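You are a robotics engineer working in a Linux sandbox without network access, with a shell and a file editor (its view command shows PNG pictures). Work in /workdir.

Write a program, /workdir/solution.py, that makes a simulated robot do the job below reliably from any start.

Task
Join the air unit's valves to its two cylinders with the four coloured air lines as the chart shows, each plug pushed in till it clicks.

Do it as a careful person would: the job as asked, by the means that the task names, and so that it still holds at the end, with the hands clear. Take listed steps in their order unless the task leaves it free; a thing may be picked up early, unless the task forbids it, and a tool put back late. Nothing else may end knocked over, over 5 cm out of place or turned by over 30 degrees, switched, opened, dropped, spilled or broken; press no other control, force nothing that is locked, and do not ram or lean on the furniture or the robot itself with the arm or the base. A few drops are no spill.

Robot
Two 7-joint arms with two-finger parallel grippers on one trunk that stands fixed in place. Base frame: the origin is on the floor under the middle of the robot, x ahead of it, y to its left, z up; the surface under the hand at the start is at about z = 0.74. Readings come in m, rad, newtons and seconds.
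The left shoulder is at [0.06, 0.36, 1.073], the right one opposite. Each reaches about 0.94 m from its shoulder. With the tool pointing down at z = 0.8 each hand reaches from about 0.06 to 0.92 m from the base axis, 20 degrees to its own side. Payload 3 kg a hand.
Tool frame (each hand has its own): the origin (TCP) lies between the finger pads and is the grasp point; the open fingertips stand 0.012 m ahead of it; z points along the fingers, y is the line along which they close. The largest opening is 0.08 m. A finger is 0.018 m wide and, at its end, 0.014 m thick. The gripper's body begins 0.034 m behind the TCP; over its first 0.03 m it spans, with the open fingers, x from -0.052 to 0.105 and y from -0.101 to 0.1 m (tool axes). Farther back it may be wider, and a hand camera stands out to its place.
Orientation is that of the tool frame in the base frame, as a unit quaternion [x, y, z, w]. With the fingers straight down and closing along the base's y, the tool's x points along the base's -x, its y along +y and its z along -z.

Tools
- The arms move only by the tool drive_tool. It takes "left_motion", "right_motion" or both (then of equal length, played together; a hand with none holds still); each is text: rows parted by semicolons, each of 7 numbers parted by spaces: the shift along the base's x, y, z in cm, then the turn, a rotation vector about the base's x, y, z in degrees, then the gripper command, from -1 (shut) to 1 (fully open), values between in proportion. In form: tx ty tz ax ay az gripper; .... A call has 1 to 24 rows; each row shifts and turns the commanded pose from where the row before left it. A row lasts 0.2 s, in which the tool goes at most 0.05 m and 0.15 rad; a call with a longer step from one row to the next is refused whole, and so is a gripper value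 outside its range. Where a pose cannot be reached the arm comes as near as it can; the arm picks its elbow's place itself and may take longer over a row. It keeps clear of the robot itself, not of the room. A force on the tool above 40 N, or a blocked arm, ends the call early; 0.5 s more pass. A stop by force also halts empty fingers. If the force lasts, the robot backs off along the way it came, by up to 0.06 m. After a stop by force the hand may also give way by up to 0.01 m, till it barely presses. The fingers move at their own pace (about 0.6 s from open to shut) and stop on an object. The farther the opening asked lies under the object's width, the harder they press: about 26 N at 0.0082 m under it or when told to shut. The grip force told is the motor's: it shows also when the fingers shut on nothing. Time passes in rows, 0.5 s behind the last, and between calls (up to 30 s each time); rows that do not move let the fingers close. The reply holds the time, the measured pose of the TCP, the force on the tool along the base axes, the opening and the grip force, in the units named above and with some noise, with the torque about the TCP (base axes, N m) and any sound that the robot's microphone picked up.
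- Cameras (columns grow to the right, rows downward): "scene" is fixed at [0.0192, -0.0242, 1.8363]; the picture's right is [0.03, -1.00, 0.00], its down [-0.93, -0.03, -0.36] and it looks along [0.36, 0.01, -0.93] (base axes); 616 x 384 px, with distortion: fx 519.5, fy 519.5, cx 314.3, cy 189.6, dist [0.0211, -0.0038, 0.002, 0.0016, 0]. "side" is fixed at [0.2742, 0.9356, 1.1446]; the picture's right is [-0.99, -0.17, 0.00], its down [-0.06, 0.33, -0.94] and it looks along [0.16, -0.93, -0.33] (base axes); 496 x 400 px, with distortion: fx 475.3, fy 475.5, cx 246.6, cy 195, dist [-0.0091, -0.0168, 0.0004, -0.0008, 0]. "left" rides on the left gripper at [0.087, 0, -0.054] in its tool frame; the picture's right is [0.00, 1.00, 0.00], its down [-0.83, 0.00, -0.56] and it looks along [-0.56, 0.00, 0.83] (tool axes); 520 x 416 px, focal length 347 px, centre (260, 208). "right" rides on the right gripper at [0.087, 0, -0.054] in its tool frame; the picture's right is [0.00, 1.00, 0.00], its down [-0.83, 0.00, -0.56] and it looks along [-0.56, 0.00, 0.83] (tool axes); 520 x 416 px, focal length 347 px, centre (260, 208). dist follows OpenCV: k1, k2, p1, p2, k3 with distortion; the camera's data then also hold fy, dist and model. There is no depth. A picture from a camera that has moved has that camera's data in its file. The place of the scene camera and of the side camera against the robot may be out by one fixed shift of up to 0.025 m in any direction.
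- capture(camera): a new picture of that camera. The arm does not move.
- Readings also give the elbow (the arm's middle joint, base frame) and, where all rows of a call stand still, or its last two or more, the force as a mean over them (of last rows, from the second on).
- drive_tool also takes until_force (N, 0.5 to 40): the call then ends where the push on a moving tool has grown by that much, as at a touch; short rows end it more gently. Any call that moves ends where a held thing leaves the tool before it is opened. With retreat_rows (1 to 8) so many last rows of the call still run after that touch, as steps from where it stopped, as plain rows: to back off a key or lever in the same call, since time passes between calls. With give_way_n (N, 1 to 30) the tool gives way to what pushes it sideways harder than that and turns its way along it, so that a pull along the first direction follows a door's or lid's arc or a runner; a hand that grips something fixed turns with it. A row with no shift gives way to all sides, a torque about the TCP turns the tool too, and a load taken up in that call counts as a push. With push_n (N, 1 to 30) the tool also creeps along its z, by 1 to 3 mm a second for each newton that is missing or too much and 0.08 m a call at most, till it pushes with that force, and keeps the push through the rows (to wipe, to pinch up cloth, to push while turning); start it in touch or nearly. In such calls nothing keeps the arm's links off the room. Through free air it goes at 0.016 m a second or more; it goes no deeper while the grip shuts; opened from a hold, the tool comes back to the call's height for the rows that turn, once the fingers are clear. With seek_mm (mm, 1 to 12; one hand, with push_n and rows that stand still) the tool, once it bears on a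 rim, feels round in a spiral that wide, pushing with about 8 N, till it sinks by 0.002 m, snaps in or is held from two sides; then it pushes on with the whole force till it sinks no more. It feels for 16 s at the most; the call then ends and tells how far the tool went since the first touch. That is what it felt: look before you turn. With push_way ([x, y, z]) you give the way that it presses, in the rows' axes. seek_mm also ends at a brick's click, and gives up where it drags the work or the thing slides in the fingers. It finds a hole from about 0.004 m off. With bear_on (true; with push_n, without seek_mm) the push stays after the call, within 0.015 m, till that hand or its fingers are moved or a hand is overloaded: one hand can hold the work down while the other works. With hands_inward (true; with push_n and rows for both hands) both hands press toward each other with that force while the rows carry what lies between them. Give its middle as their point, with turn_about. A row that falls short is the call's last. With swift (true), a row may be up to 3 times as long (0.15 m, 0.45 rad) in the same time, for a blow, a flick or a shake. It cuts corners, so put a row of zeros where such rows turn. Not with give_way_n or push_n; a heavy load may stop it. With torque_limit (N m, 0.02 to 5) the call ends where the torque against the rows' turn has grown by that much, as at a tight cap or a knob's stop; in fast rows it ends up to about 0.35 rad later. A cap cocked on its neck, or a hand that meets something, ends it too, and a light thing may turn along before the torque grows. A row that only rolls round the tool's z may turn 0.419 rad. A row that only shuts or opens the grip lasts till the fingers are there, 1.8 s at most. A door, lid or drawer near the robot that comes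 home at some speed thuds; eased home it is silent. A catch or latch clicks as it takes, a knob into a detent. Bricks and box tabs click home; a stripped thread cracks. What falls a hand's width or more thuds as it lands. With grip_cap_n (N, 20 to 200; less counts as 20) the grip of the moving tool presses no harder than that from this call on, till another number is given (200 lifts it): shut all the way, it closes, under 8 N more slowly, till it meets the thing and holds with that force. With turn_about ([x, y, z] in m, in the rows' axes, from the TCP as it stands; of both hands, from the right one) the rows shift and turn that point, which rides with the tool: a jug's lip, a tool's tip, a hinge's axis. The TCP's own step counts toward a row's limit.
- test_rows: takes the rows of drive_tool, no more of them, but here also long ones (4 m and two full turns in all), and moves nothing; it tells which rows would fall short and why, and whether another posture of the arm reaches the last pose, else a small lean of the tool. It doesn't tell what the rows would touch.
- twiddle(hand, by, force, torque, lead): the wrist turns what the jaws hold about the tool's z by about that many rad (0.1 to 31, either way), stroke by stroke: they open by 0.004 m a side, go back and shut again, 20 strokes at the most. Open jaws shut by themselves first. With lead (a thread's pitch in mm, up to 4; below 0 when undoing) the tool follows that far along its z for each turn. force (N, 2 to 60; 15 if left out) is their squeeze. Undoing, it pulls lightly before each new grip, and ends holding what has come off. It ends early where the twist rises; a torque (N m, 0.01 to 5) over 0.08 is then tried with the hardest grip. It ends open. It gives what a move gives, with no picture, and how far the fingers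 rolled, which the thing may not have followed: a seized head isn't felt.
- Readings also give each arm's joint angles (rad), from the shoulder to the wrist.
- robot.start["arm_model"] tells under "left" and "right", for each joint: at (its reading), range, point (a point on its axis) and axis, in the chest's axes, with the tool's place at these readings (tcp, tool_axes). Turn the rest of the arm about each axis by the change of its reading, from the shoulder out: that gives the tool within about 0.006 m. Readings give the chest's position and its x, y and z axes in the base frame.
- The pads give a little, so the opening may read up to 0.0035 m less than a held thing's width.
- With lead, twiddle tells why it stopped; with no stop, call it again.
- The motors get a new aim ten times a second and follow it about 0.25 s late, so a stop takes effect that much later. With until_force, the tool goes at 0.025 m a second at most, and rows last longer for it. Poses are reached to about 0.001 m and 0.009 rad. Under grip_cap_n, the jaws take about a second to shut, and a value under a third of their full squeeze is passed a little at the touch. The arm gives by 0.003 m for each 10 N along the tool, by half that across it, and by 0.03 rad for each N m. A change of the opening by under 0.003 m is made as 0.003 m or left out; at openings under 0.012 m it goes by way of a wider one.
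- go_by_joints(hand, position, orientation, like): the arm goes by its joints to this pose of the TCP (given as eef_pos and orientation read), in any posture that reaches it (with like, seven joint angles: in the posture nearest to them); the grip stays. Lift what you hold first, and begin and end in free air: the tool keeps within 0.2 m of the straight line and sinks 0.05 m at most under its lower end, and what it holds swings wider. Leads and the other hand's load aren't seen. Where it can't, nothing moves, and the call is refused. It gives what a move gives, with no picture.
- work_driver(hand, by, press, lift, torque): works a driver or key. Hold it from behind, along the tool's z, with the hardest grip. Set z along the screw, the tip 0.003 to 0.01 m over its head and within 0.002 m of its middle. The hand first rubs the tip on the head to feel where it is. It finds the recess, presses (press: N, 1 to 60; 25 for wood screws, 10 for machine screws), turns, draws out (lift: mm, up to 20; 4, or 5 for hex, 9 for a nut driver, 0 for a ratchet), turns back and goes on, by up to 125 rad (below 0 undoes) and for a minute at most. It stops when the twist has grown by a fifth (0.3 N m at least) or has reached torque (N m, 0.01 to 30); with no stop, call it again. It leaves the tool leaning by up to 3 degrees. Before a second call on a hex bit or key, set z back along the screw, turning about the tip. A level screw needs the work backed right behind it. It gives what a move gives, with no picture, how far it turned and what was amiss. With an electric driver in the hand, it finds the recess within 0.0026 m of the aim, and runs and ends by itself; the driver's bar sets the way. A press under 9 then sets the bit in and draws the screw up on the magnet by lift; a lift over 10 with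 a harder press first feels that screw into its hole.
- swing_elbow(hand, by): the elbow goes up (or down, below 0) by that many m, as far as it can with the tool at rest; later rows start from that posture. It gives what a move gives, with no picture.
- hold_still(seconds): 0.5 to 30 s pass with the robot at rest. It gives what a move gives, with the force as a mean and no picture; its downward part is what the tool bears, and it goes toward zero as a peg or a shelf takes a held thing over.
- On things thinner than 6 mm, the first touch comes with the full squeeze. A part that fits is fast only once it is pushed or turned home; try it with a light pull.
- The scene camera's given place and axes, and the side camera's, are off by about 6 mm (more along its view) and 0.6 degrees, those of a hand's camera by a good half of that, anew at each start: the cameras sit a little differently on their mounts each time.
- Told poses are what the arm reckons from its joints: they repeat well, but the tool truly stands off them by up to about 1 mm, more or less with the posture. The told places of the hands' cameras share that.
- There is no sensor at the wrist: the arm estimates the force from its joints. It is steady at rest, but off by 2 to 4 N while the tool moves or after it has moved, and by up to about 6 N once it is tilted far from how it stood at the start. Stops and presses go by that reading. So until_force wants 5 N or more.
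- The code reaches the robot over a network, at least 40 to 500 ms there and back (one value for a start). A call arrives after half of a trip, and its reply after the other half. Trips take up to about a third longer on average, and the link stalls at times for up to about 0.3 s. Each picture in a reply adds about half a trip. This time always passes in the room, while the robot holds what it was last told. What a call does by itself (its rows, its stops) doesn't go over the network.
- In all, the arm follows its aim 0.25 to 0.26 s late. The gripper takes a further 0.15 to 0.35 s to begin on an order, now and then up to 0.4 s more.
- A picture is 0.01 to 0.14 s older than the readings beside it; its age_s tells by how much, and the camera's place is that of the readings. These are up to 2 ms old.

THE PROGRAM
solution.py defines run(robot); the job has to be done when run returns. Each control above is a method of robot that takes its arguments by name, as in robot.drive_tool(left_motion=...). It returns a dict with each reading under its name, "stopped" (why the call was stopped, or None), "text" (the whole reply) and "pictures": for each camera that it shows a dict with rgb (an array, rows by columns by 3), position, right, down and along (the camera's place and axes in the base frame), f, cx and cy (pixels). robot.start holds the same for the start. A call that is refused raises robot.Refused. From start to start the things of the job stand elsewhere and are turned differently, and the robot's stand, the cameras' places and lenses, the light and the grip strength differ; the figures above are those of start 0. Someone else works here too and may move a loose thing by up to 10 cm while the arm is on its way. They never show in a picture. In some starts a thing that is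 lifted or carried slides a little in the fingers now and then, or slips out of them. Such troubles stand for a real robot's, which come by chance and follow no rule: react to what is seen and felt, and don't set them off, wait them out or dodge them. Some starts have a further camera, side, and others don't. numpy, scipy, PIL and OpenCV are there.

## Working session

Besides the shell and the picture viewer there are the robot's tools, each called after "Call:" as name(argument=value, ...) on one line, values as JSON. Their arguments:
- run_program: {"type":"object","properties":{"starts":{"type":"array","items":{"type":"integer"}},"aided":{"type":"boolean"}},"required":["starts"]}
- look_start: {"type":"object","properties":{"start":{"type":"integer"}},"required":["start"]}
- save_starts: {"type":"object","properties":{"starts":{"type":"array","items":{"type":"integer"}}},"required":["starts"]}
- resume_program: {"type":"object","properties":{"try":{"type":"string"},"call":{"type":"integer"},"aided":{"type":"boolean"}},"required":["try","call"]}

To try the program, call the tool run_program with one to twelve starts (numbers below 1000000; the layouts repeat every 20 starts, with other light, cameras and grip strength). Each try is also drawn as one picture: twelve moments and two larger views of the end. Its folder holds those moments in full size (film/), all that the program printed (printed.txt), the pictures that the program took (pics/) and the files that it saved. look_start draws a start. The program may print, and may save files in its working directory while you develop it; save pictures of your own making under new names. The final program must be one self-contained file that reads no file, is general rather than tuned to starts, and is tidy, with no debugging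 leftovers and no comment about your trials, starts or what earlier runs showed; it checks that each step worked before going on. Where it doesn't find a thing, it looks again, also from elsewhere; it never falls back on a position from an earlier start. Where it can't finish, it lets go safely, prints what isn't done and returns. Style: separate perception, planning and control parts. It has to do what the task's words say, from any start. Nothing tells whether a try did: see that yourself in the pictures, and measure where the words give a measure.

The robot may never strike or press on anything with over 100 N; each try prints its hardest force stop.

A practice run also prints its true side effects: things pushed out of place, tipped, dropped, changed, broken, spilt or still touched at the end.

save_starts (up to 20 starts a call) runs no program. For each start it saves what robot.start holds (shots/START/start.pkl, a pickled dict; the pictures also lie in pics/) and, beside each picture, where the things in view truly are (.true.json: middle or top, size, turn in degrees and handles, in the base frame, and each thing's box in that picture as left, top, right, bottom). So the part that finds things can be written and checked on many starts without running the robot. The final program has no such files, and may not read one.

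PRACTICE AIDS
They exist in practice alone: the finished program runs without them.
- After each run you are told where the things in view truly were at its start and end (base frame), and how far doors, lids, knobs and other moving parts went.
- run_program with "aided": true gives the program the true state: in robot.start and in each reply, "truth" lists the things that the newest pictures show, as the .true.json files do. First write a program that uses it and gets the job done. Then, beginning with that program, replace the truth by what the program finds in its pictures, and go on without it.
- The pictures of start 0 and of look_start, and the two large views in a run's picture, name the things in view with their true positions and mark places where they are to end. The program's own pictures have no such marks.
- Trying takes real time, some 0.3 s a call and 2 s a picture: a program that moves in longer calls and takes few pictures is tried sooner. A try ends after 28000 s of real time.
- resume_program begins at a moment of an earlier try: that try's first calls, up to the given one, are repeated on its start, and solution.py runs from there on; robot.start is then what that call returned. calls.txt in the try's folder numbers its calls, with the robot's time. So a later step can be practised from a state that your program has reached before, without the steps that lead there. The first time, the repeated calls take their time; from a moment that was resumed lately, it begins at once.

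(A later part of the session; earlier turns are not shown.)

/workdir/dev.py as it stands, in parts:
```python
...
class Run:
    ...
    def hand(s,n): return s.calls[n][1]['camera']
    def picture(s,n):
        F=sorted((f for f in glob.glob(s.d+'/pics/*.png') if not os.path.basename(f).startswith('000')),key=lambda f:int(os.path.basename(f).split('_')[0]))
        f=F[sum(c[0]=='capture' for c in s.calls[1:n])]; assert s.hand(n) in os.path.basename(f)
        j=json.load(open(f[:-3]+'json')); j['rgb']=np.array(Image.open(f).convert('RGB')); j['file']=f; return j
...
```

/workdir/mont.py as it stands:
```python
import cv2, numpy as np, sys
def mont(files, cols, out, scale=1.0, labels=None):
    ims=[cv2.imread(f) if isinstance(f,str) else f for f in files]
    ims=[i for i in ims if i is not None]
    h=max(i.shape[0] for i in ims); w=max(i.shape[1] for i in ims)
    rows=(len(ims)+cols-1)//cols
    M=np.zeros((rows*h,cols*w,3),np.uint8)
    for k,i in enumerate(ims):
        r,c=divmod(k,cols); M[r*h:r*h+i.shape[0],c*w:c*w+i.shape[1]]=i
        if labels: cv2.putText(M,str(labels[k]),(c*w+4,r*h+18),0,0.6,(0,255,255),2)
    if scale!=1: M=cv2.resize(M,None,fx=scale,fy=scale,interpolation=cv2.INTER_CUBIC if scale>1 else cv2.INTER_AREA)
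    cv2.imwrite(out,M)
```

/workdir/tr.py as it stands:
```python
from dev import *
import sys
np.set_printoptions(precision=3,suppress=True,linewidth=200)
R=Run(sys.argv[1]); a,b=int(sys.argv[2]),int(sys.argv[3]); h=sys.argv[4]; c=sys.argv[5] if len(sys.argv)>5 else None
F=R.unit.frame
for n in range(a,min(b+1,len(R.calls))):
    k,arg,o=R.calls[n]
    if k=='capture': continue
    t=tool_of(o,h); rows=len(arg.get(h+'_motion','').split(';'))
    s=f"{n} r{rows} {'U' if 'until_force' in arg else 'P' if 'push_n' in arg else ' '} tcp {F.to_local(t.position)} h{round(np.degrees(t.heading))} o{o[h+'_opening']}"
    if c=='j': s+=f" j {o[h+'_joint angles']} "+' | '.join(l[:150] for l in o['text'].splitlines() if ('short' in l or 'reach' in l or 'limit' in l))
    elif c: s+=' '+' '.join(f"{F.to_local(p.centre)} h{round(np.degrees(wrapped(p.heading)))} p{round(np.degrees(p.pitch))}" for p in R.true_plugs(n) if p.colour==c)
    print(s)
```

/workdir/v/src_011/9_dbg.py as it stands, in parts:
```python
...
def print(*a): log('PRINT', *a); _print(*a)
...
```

View /workdir/runs/014_start62/film.png

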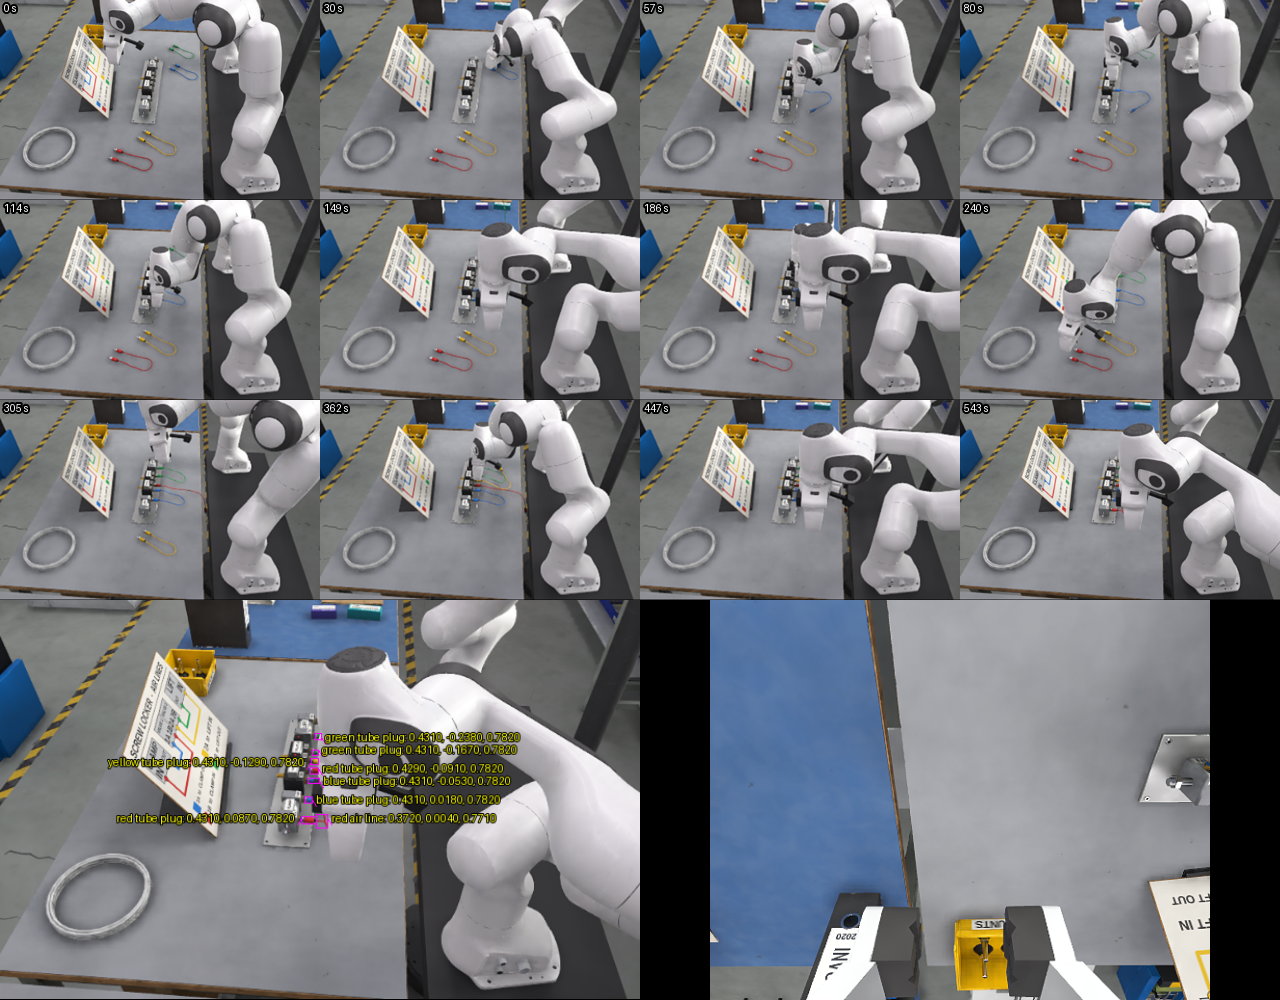

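```bash
cd /workdir && python3 tr.py 014_start62 186 200 right red | cut -c1-170; python3 tr.py 014_start62 186 200 right j | cut -c1-250; python3 - <<'E'
from dev import *
R=Run('014_start62')
for n in (193,194,195,196,197):
    k,a,o=R.calls[n]; print(n,o['left_eef_pos'],o['left_elbow'],o['right_eef_pos'],o['right_elbow'],o['right_contact_force'],o['stopped'])
print(R.calls[197][1])
print([(t['name'],t['centre'],t.get('corners')) for t in R.calls[197][2]['truth'] if 'red' in t['name']])
print([(t['name'],t['centre'],t.get('corners')) for t in R.calls[196][2]['truth'] if 'red' in t['name']])
E
grep -E "gap 3|gap 0" runs/014_start62/log.txt
```

```text
187 r24   tcp [-0.221  0.022  0.074] h166 o0.0197 [-0.276  0.038 -0.098] h125 p-82 [-0.018  0.02   0.042] h-2 p0
188 r2   tcp [-0.221  0.021  0.071] h166 o0.0197 [-0.276  0.038 -0.098] h125 p-82 [-0.018  0.02   0.042] h-2 p0
189 r4   tcp [-0.222  0.021  0.037] h166 o0.0197 [-0.276  0.038 -0.098] h125 p-82 [-0.018  0.02   0.042] h-2 p0
190 r5 U tcp [-0.221  0.02   0.016] h166 o0.0197 [-0.276  0.038 -0.098] h125 p-82 [-0.018  0.02   0.042] h-2 p0
191 r4 U tcp [-0.222  0.02   0.013] h166 o0.0197 [-0.276  0.038 -0.098] h125 p-82 [-0.018  0.02   0.042] h-2 p0
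192 r3   tcp [-0.222  0.02   0.013] h166 o0.0024 [-0.271  0.046 -0.097] h128 p-84 [-0.018  0.019  0.042] h-2 p0
193 r24 U tcp [-0.144  0.087  0.046] h87 o0.0024 [-0.266  0.074 -0.   ] h35 p-19 [-0.018  0.019  0.042] h-1 p0
194 r6 U tcp [-0.14  0.09  0.02] h84 o0.0024 [-0.266  0.075 -0.   ] h36 p-19 [-0.018  0.019  0.042] h-1 p0
195 r3   tcp [-0.14   0.09   0.021] h84 o0.0244 [-0.266  0.075 -0.   ] h36 p-19 [-0.018  0.019  0.042] h-1 p0
196 r3   tcp [-0.14   0.089  0.061] h84 o0.0244 [-0.266  0.09  -0.002] h20 p-30 [-0.018  0.019  0.042] h-1 p0
197 r15   tcp [-0.135 -0.061  0.199] h48 o0.0244 [-0.196  0.02   0.033] h67 p-62 [-0.02   0.019  0.044] h1 p-2
198 r1   tcp [-0.135 -0.061  0.199] h49 o0.0244 [-0.198 -0.004  0.007] h110 p0 [-0.02   0.019  0.044] h1 p-2
199 r13   tcp [-0.12  -0.521  0.37 ] h0 o0.0244 [-0.198 -0.004  0.007] h110 p0 [-0.02   0.019  0.044] h1 p-2
200 r12   tcp [-0.01  -0.149  0.19 ] h0 o0.0244 [-0.198 -0.004  0.007] h110 p0 [-0.02   0.019  0.044] h1 p-2
187 r24   tcp [-0.221  0.022  0.074] h166 o0.0197 j [-0.403, -0.545, 1.772, 2.85, 1.304, 0.559, -2.749] 
188 r2   tcp [-0.221  0.021  0.071] h166 o0.0197 j [-0.426, -0.546, 1.798, 2.845, 1.316, 0.553, -2.759] 
189 r4   tcp [-0.222  0.021  0.037] h166 o0.0197 j [-0.628, -0.613, 2.04, 2.787, 1.487, 0.541, -2.875] 
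190 r5 U tcp [-0.221  0.02   0.016] h166 o0.0197 j [-0.712, -0.684, 2.143, 2.747, 1.599, 0.562, -2.951] 
191 r4 U tcp [-0.222  0.02   0.013] h166 o0.0197 j [-0.719, -0.691, 2.157, 2.744, 1.63, 0.564, -2.972] 
192 r3   tcp [-0.222  0.02   0.013] h166 o0.0024 j [-0.719, -0.693, 2.157, 2.742, 1.627, 0.564, -2.969] 
193 r24 U tcp [-0.144  0.087  0.046] h87 o0.0024 j [-0.824, -0.827, 2.005, 2.527, 1.361, 0.745, -1.468] 
194 r6 U tcp [-0.14  0.09  0.02] h84 o0.0024 j [-0.899, -0.878, 2.091, 2.484, 1.443, 0.737, -1.457] 
195 r3   tcp [-0.14   0.09   0.021] h84 o0.0244 j [-0.897, -0.88, 2.089, 2.484, 1.435, 0.738, -1.449] 
196 r3   tcp [-0.14   0.089  0.061] h84 o0.0244 j [-0.796, -0.808, 1.951, 2.532, 1.311, 0.764, -1.381] 
197 r15   tcp [-0.135 -0.061  0.199] h48 o0.0244 j [-0.319, -0.99, 1.138, 2.885, 1.0, 1.105, -0.899] stopped in row 8 (right hand): the force on the tool passed its limit at 45 N (the readings are from after the stop); the commanded pose is now the m
198 r1   tcp [-0.135 -0.061  0.199] h49 o0.0244 j [-0.321, -0.986, 1.14, 2.885, 0.998, 1.105, -0.901] 
199 r13   tcp [-0.12  -0.521  0.37 ] h0 o0.0244 j [-1.309, -0.621, 0.438, 2.508, 0.265, 1.223, -1.035] 
200 r12   tcp [-0.01  -0.149  0.19 ] h0 o0.0244 j [-0.915, -0.653, 1.265, 2.691, 0.85, 0.887, -0.344] 
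193 [0.323, 0.4101, 1.1097] [-0.1559, 0.462, 1.296] [0.2989, -0.0227, 0.7851] [-0.0589, -0.1209, 1.261] [-0.2, -1.0, -2.0] None
194 [0.323, 0.4101, 1.1098] [-0.1559, 0.462, 1.296] [0.303, -0.0198, 0.7599] [-0.0519, -0.1048, 1.243] [0.7, 0.1, 0.6] None
195 [0.3231, 0.4101, 1.1097] [-0.1559, 0.462, 1.296] [0.3029, -0.0198, 0.7601] [-0.0519, -0.1048, 1.243] [1.1, 0.4, 0.3] None
196 [0.3231, 0.4101, 1.1097] [-0.1559, 0.462, 1.296] [0.3027, -0.0205, 0.8005] [-0.0599, -0.128, 1.269] [1.2, -1.6, -2.5] None
197 [0.3027, 0.1749, 1.1284] [-0.074, 0.4479, 1.3571] [0.307, -0.1703, 0.9386] [-0.1487, -0.212, 1.275] [0.9, -0.3, 0.0] stopped in row 8 (right hand): the force on the tool passed its limit at 45 N (the readings are from after the stop); the commanded pose is now the measured one
{'left_motion': '-0.3366 -3.9947 0.3310 0.0408 0.7239 0.0198 -0.4000; -0.3366 -3.9947 0.3310 0.0406 0.7239 0.0198 -0.4000; -0.3366 -3.9947 0.3310 0.0403 0.7239 0.0198 -0.4000; -0.3366 -3.9947 0.3310 0.0400 0.7239 0.0198 -0.4000; -0.3366 -3.9947 0.3310 0.0398 0.7239 0.0198 -0.4000; -0.3366 -3.9947 0.3310 0.0395 0.7240 0.0198 -0.4000; 0.0000 0.0000 0.0000 -0.0000 -0.0000 -0.0000 -0.4000; 0.0000 0.0000 0.0000 0.0000 0.0000 0.0000 -0.4000; 0.0000 0.0000 0.0000 0.0000 0.0000 0.0000 -0.4000; 0.0000 0.0000 0.0000 0.0000 0.0000 0.0000 -0.4000; 0.0000 0.0000 0.0000 0.0000 0.0000 0.0000 -0.4000; 0.0000 0.0000 0.0000 0.0000 0.0000 0.0000 -0.4000; 0.0000 0.0000 0.0000 0.0000 0.0000 0.0000 -0.4000; 0.0000 0.0000 0.0000 0.0000 0.0000 0.0000 -0.4000; 0.0000 0.0000 0.0000 0.0000 0.0000 0.0000 -0.4000', 'right_motion': '0.0000 0.0000 1.4057 0.0000 0.0000 0.0000 -0.4000; -0.0066 -3.0757 2.6250 -0.3212 0.0628 -6.9818 -0.4000; -0.0066 -3.0757 2.6250 -0.3112 0.1014 -6.9818 -0.4000; -0.0066 -3.0757 2.6250 -0.2965 0.1384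 -6.9818 -0.4000; -0.0066 -3.0757 2.6250 -0.2775 0.1734 -6.9818 -0.4000; -0.0066 -3.0757 2.6250 -0.2544 0.2059 -6.9818 -0.4000; -0.0066 -3.0757 2.6250 -0.2275 0.2353 -6.9818 -0.4000; -0.0066 -3.0757 2.6250 -0.1972 0.2612 -6.9818 -0.4000; -0.0066 -3.0757 2.6250 -0.1640 0.2832 -6.9818 -0.4000; -0.0066 -3.0757 2.6250 -0.1283 0.3010 -6.9818 -0.4000; -0.0066 -3.0757 2.6250 -0.0908 0.3144 -6.9818 -0.4000; -0.0066 -3.0757 2.6250 -0.0519 0.3231 -6.9818 -0.4000; -0.0066 -3.0757 2.6250 -0.0122 0.3270 -6.9818 -0.4000; 0.0000 0.0000 0.0000 0.0000 0.0000 0.0000 -0.4000; 0.0000 0.0000 0.0000 0.0000 0.0000 0.0000 -0.4000'}
[('red air line', [0.308, -0.117, 0.824], [[0.283, -0.145, 0.858], [0.408, -0.092, 0.784], [0.408, -0.092, 0.784], [0.257, -0.092, 0.786]]), ('red tube plug', [0.248, -0.087, 0.767], None), ('red tube plug', [0.429, -0.091, 0.783], None)]
[('red air line', [0.297, -0.049, 0.784], [[0.41, -0.09, 0.782], [0.41, -0.09, 0.782], [0.2, -0.015, 0.745], [0.2, -0.015, 0.745]]), ('red tube plug', [0.182, -0.017, 0.734], None), ('red tube plug', [0.431, -0.091, 0.782], None)]
[116] gap 3 [0.6]
[147] gap 3 [0.8]
[202] gap 3 [1.9]
[228] gap 0 [1.5]
[231] gap 0 [1.3]
[231] gap 3 [2.1]
```

```bash
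cd /workdir && grep -v '] gap' runs/014_start69/log.txt | sed -n '/^\[11[0-9]\]/,/^\[15[0-9]\]/p' | cut -c1-200; python3 tr.py 014_start69 130 146 left red | cut -c1-170;  python3 tr.py 014_start69 130 146 left blue | cut -c1-170
```

```text
[115] ends {'red': [(-0.151, 0.151, 63)], 'yellow': [(-0.009, 0.313, -18), (0.009, 0.37, -5)]}
[115] moves [('red', 'left', False, 0, 1.3), ('red', 'right', False, 0, 1.7), ('yellow', 'left', False, 4, 7.4), ('yellow', 'left', False, 7, 8.0)]
[117] grasp red moved [ 1.6 -0.3] skew -12 lean 6 open 0.03 cost 0.68 clear 0.0205
[120] down False [ 0.2 -0.1  0.6]
[123] held (array([-0.8,  0. , -0.9]), -3.0)
[125] touch [-7.2 -0.8 -0.3] 0 True
[126] pushed 22 [-4.5 -1.5 -1.8] 0
[127] pushed 30 [-3.5 -0.7 -2. ] 0
[130] held (array([-0.1,  0. , -0.9]), 3.0)
[132] touch [-10.7  -0.6  -0.1] 0 True
[133]     heard: snap
[133] pushed 22 [-0.  -0.4  0.4] 1
[138]     STOP stopped in row 3 (left hand): the force on the tool passed its limit at 54 N (the readings are from after the stop); the commanded pose is now the measured one
[138] PRINT Setback: the left hand ended 0.255 m short (stopped in row 3 (left hand): the force on the tool passed its limit at 54 N (the readings are from after the stop); the commanded pose is now t
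[140]     STOP stopped in row 2 (left hand): the force on the tool passed its limit at 47 N (the readings are from after the stop); the commanded pose is now the measured one
[141]     heard: pop
[145] PRINT The plug has come out of CLAMP OUT
[148] ends {'yellow': [(-0.009, 0.313, -17), (0.009, 0.37, -6)], 'blue': [(-0.114, 0.121, -67)]}
[148] moves [('blue', 'left', False, 1, 1.9), ('blue', 'right', False, 1, 3.2), ('yellow', 'left', False, 4, 4.4), ('yellow', 'left', False, 7, 5.2)]
[150] grasp blue moved [ 0.7 -0.5] skew -12 lean 6 open 0.03 cost 0.92 clear 0.0086
131 r6   tcp [-0.044  0.196  0.049] h0 o0.013 [-0.043  0.196  0.043] h1 p0 [-0.017  0.019  0.043] h-1 p-1
132 r11 U tcp [-0.029  0.195  0.049] h0 o0.0127 [-0.028  0.196  0.043] h0 p0 [-0.017  0.019  0.043] h-1 p-1
133 r3 P tcp [-0.019  0.196  0.05 ] h0 o0.0127 [-0.018  0.196  0.043] h0 p-1 [-0.017  0.019  0.043] h-1 p-1
134 r3   tcp [-0.019  0.196  0.05 ] h0 o0.0238 [-0.018  0.196  0.043] h0 p-1 [-0.017  0.019  0.043] h-1 p-1
135 r3   tcp [-0.019  0.195  0.088] h0 o0.0238 [-0.018  0.196  0.043] h0 p-1 [-0.017  0.019  0.043] h-1 p-1
136 r5   tcp [-0.011  0.195  0.148] h-1 o0.0242 [-0.018  0.196  0.043] h0 p-1 [-0.017  0.019  0.043] h-1 p-1
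138 r9   tcp [-0.042  0.201  0.168] h-1 o0.0288 [-0.018  0.196  0.043] h0 p-1 [-0.017  0.019  0.043] h-1 p-1
139 r1   tcp [-0.042  0.2    0.167] h-1 o0.0264 [-0.018  0.196  0.043] h0 p-1 [-0.017  0.019  0.043] h-1 p-1
140 r10   tcp [-0.051  0.213  0.167] h-2 o0.0365 [-0.018  0.196  0.043] h0 p-1 [-0.017  0.019  0.043] h-1 p-1
141 r5   tcp [-0.049  0.217  0.376] h-2 o0.0235 [-0.018  0.196  0.043] h0 p0 [-0.017  0.019  0.043] h-1 p-1
142 r1   tcp [-0.12  0.52  0.37] h0 o0.0235 [-0.018  0.196  0.043] h0 p0 [-0.017  0.019  0.043] h-1 p-1
143 r12   tcp [-0.009  0.15   0.19 ] h0 o0.0235 [-0.018  0.196  0.043] h0 p0 [-0.017  0.019  0.043] h-1 p-1
146 r9   tcp [-0.14  0.28  0.39] h0 o0.0235 [-0.018  0.196  0.043] h0 p0 [-0.017  0.019  0.043] h-1 p-1
131 r6   tcp [-0.044  0.196  0.049] h0 o0.013 [-0.018  0.128  0.043] h1 p1 [-0.018  0.057  0.043] h0 p0
132 r11 U tcp [-0.029  0.195  0.049] h0 o0.0127 [-0.018  0.128  0.043] h1 p1 [-0.018  0.057  0.043] h0 p0
133 r3 P tcp [-0.019  0.196  0.05 ] h0 o0.0127 [-0.018  0.128  0.043] h1 p1 [-0.018  0.057  0.043] h0 p0
134 r3   tcp [-0.019  0.196  0.05 ] h0 o0.0238 [-0.018  0.128  0.043] h1 p1 [-0.018  0.057  0.043] h0 p0
135 r3   tcp [-0.019  0.195  0.088] h0 o0.0238 [-0.018  0.128  0.043] h0 p0 [-0.018  0.057  0.043] h0 p0
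136 r5   tcp [-0.011  0.195  0.148] h-1 o0.0242 [-0.018  0.129  0.047] h-3 p-9 [-0.018  0.057  0.043] h-2 p-1
138 r9   tcp [-0.042  0.201  0.168] h-1 o0.0288 [-0.019  0.13   0.049] h-5 p-15 [-0.018  0.058  0.044] h-5 p-3
139 r1   tcp [-0.042  0.2    0.167] h-1 o0.0264 [-0.019  0.13   0.048] h-5 p-14 [-0.019  0.058  0.044] h-4 p-3
140 r10   tcp [-0.051  0.213  0.167] h-2 o0.0365 [-0.02   0.132  0.05 ] h-7 p-16 [-0.018  0.06   0.044] h-7 p-5
141 r5   tcp [-0.049  0.217  0.376] h-2 o0.0235 [-0.113  0.12   0.008] h-64 p1 [-0.019  0.057  0.043] h-1 p0
142 r1   tcp [-0.12  0.52  0.37] h0 o0.0235 [-0.113  0.12   0.008] h-64 p1 [-0.019  0.057  0.043] h-1 p0
143 r12   tcp [-0.009  0.15   0.19 ] h0 o0.0235 [-0.113  0.12   0.008] h-64 p1 [-0.019  0.057  0.043] h-1 p0
146 r9   tcp [-0.14  0.28  0.39] h0 o0.0235 [-0.113  0.12   0.008] h-64 p1 [-0.019  0.057  0.043] h-1 p0
```

```bash
cd /workdir && python3 - <<'E'
from dev import *
from mont import mont
R=Run('014_start69')
N=[n for n in range(112,147) if R.calls[n][0]=='capture']; print(N,[R.hand(n) for n in N])
N=[n for n in N if R.hand(n)=='left'][:6]
mont([R.picture(n)['rgb'][:,:,::-1].copy() for n in N],3,'v/a.png',1.2,labels=N)
E
```

```text
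[112, 114, 115, 117, 123, 130, 137, 144, 145] ['left', 'left', 'right', 'left', 'left', 'left', 'left', 'left', 'right']
```

View /workdir/v/a.png

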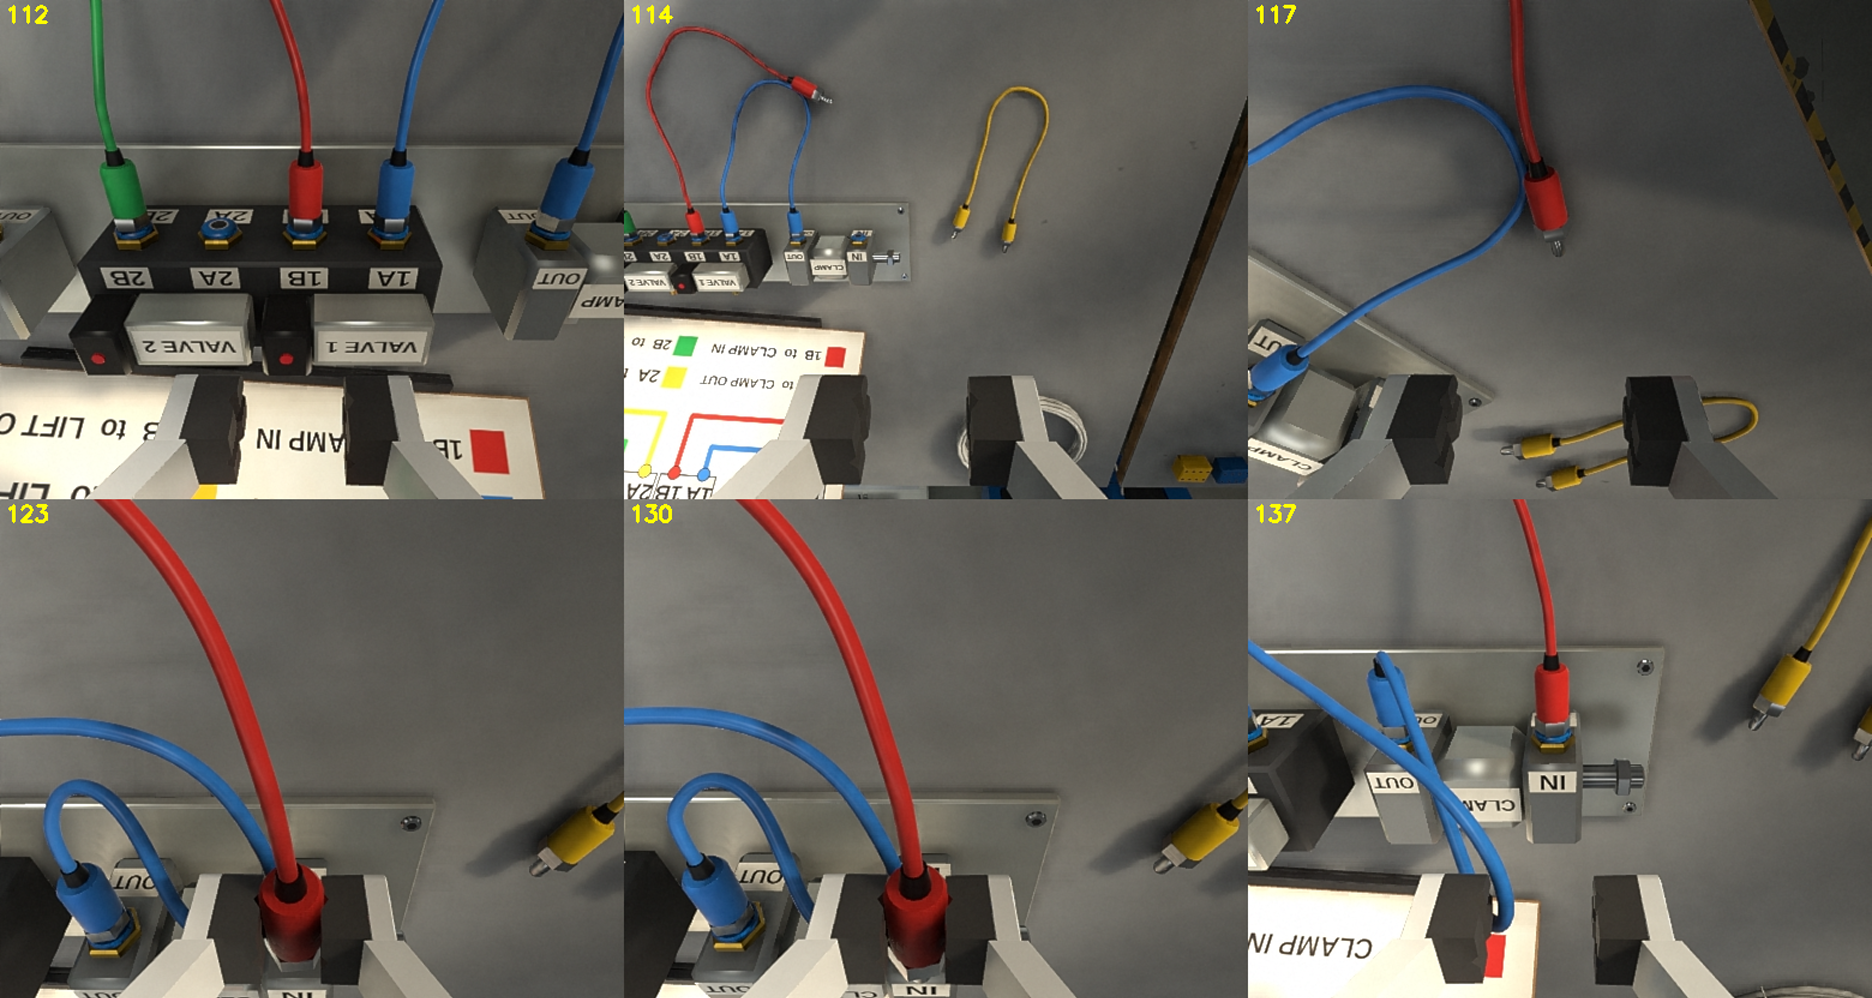

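```bash
cd /workdir && python3 - <<'E'
from dev import *
from mont import mont
R=Run('014_start69')
ims=[cv2.resize(R.picture(n)['rgb'][270:416,130:390,::-1],None,fx=3.5,fy=3.5,interpolation=cv2.INTER_CUBIC) for n in (130,137)]
ims=[np.clip((i/255.)**0.6*255,0,255).astype(np.uint8) for i in ims]
mont(ims,2,'v/a.png',1.0)
for n in range(133,142):
    k,a,o=R.calls[n]
    if k!='capture': print(n,o['left_contact_force'],[ (t['corners']) for t in o['truth'] if t['name']=='blue air line'])
E
sed -n '134,137p' runs/014_start69/calls.txt
grep -v '] gap' runs/014_start67/log.txt | sed -n '/^\[5[0-9]\]/,/^\[9[0-9]\]/p' | cut -c1-250; grep -v '] gap' runs/014_start67/log.txt | sed -n '/^\[17[0-9]\]/,/^\[20[0-9]\]/p' | cut -c1-250;  python3 tr.py 014_start67 52 62 left j | cut -c1-330
```

```text
133 [0.7, 1.1, -0.6] [[[0.46, -0.003, 0.782], [0.486, 0.127, 0.776], [0.451, 0.123, 0.763], [0.436, 0.007, 0.777]]]
134 [1.8, 0.5, -0.4] [[[0.46, -0.003, 0.782], [0.488, 0.121, 0.777], [0.448, 0.119, 0.763], [0.435, 0.007, 0.777]]]
135 [0.3, -0.1, -0.6] [[[0.46, -0.003, 0.782], [0.484, 0.126, 0.819], [0.453, 0.122, 0.802], [0.438, 0.004, 0.78]]]
136 [-3.2, -4.9, -6.0] [[[0.46, -0.002, 0.783], [0.491, 0.125, 0.879], [0.474, 0.124, 0.874], [0.444, 0.006, 0.788]]]
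138 [-0.5, -5.5, -11.9] [[[0.447, 0.006, 0.789], [0.459, 0.0, 0.784], [0.46, 0.127, 0.895], [0.449, 0.127, 0.892]]]
139 [-0.6, -5.9, -11.2] [[[0.447, 0.005, 0.788], [0.459, 0.0, 0.784], [0.46, 0.127, 0.894], [0.449, 0.127, 0.891]]]
140 [1.9, -7.5, -13.6] [[[0.451, 0.005, 0.788], [0.459, 0.001, 0.785], [0.451, 0.135, 0.894], [0.443, 0.137, 0.894]]]
141 [1.6, -0.1, -0.7] [[[0.445, 0.002, 0.784], [0.458, -0.003, 0.782], [0.443, 0.146, 0.787], [0.38, 0.102, 0.761]]]
134 263.7 s drive_tool
135 264.9 s drive_tool
136 266.4 s drive_tool
137 266.5 s capture
[53] ends {'red': [(0.117, 0.364, -13), (0.127, 0.407, -12)], 'yellow': [(0.094, 0.309, 25), (0.114, 0.269, 25)], 'blue': [(-0.036, -0.338, -25), (-0.018, -0.298, -25)]}
[53] moves [('blue', 'left', False, 2, 4.4), ('blue', 'right', False, 2, 4.4), ('blue', 'right', False, 1, 5.8), ('blue', 'left', False, 1, 5.9)]
[55] grasp blue moved [-0.4  1.5] skew 0 lean 6 open 0.026 cost 0.0 clear 0.0145
[58] down False [ 0.1 -0.3  0.6]
[60] PRINT Setback: the left hand ended 0.094 m short (no stop was told)
[72] ends {'red': [(0.117, 0.364, -12), (0.126, 0.407, -12)], 'yellow': [(0.094, 0.308, 26), (0.114, 0.269, 25)], 'blue': [(-0.119, -0.263, -40), (-0.117, -0.213, 4)]}
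[72] moves [('blue', 'left', False, 1, 3.5), ('blue', 'right', False, 1, 3.8), ('blue', 'right', False, 2, 4.4), ('blue', 'left', False, 2, 4.2)]
[74] grasp blue moved [-0.4  0.5] skew 0 lean 6 open 0.026 cost 0.0 clear 0.0523
[77] down False [-0.3 -0.2 -0.3]
[84] held (array([-0.4, -0. , -0.4]), -1.5)
[86] touch [-5.9  0.7 -1.2] 0 True
[87] pushed 22 [-3.9  1.6 -0.9] 0
[88]     heard: snap
[88] pushed 30 [0.4 2.3 0.3] 1
[95] ends {'red': [(0.117, 0.364, -12), (0.126, 0.407, -12)], 'yellow': [(0.094, 0.309, 26), (0.114, 0.269, 26)], 'blue': [(-0.098, 0.063, -91)]}
[176] ends {'blue': [(-0.075, 0.047, -85)]}
[176] moves [('blue', 'left', 5, 5.9), ('blue', 'left', 5, 6.1), ('blue', 'left', 4, 6.2), ('blue', 'left', 5, 6.4)]
[180] down True [ 0.  -0.3  4.4]
[180] PRINT Setback: the hand met something on its way down to the blue line
[188] ends {'blue': [(-0.075, 0.048, -85)]}
[188] moves [('blue', 'left', 4, 6.2), ('blue', 'left', 5, 6.0), ('blue', 'left', 5, 6.4), ('blue', 'left', 5, 6.5)]
[192] down True [0.3 0.1 3.9]
[192] PRINT Setback: the hand met something on its way down to the blue line
[200] ends {'blue': [(-0.075, 0.047, -85)]}
54 r18   tcp [-0.039 -0.336  0.105] h-25 o0.0399 j [0.698, 1.004, 0.307, 1.159, -0.375, 0.939, 0.634] 
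56 r5   tcp [-0.038 -0.335  0.04 ] h-25 o0.0261 j [0.717, 1.124, 0.279, 1.107, -0.387, 0.867, 0.639] 
57 r5 U tcp [-0.038 -0.335  0.018] h-25 o0.0261 j [0.723, 1.162, 0.271, 1.094, -0.394, 0.831, 0.634] 
58 r3 U tcp [-0.038 -0.335  0.016] h-25 o0.0261 j [0.728, 1.178, 0.271, 1.07, -0.389, 0.846, 0.637] 
59 r3   tcp [-0.039 -0.335  0.015] h-25 o0.0126 j [0.728, 1.178, 0.271, 1.07, -0.389, 0.846, 0.637] 
60 r17   tcp [-0.04  -0.368  0.281] h-9 o0.0126 j [0.883, 1.1, 0.171, 0.49, -0.23, 1.489, 0.81] left hand out of reach, approached as far as the arm can: row 12 (row 12: the arm is stretched; short by 0.031 m and 0.052 rad)
61 r14   tcp [-0.13  -0.2    0.038] h-9 o0.0126 j [0.719, 0.663, 0.14, 1.97, -0.351, 0.459, 0.981] 
62 r6 U tcp [-0.13  -0.2    0.018] h-9 o0.0126 j [0.735, 0.709, 0.12, 1.955, -0.367, 0.417, 0.995] 
```

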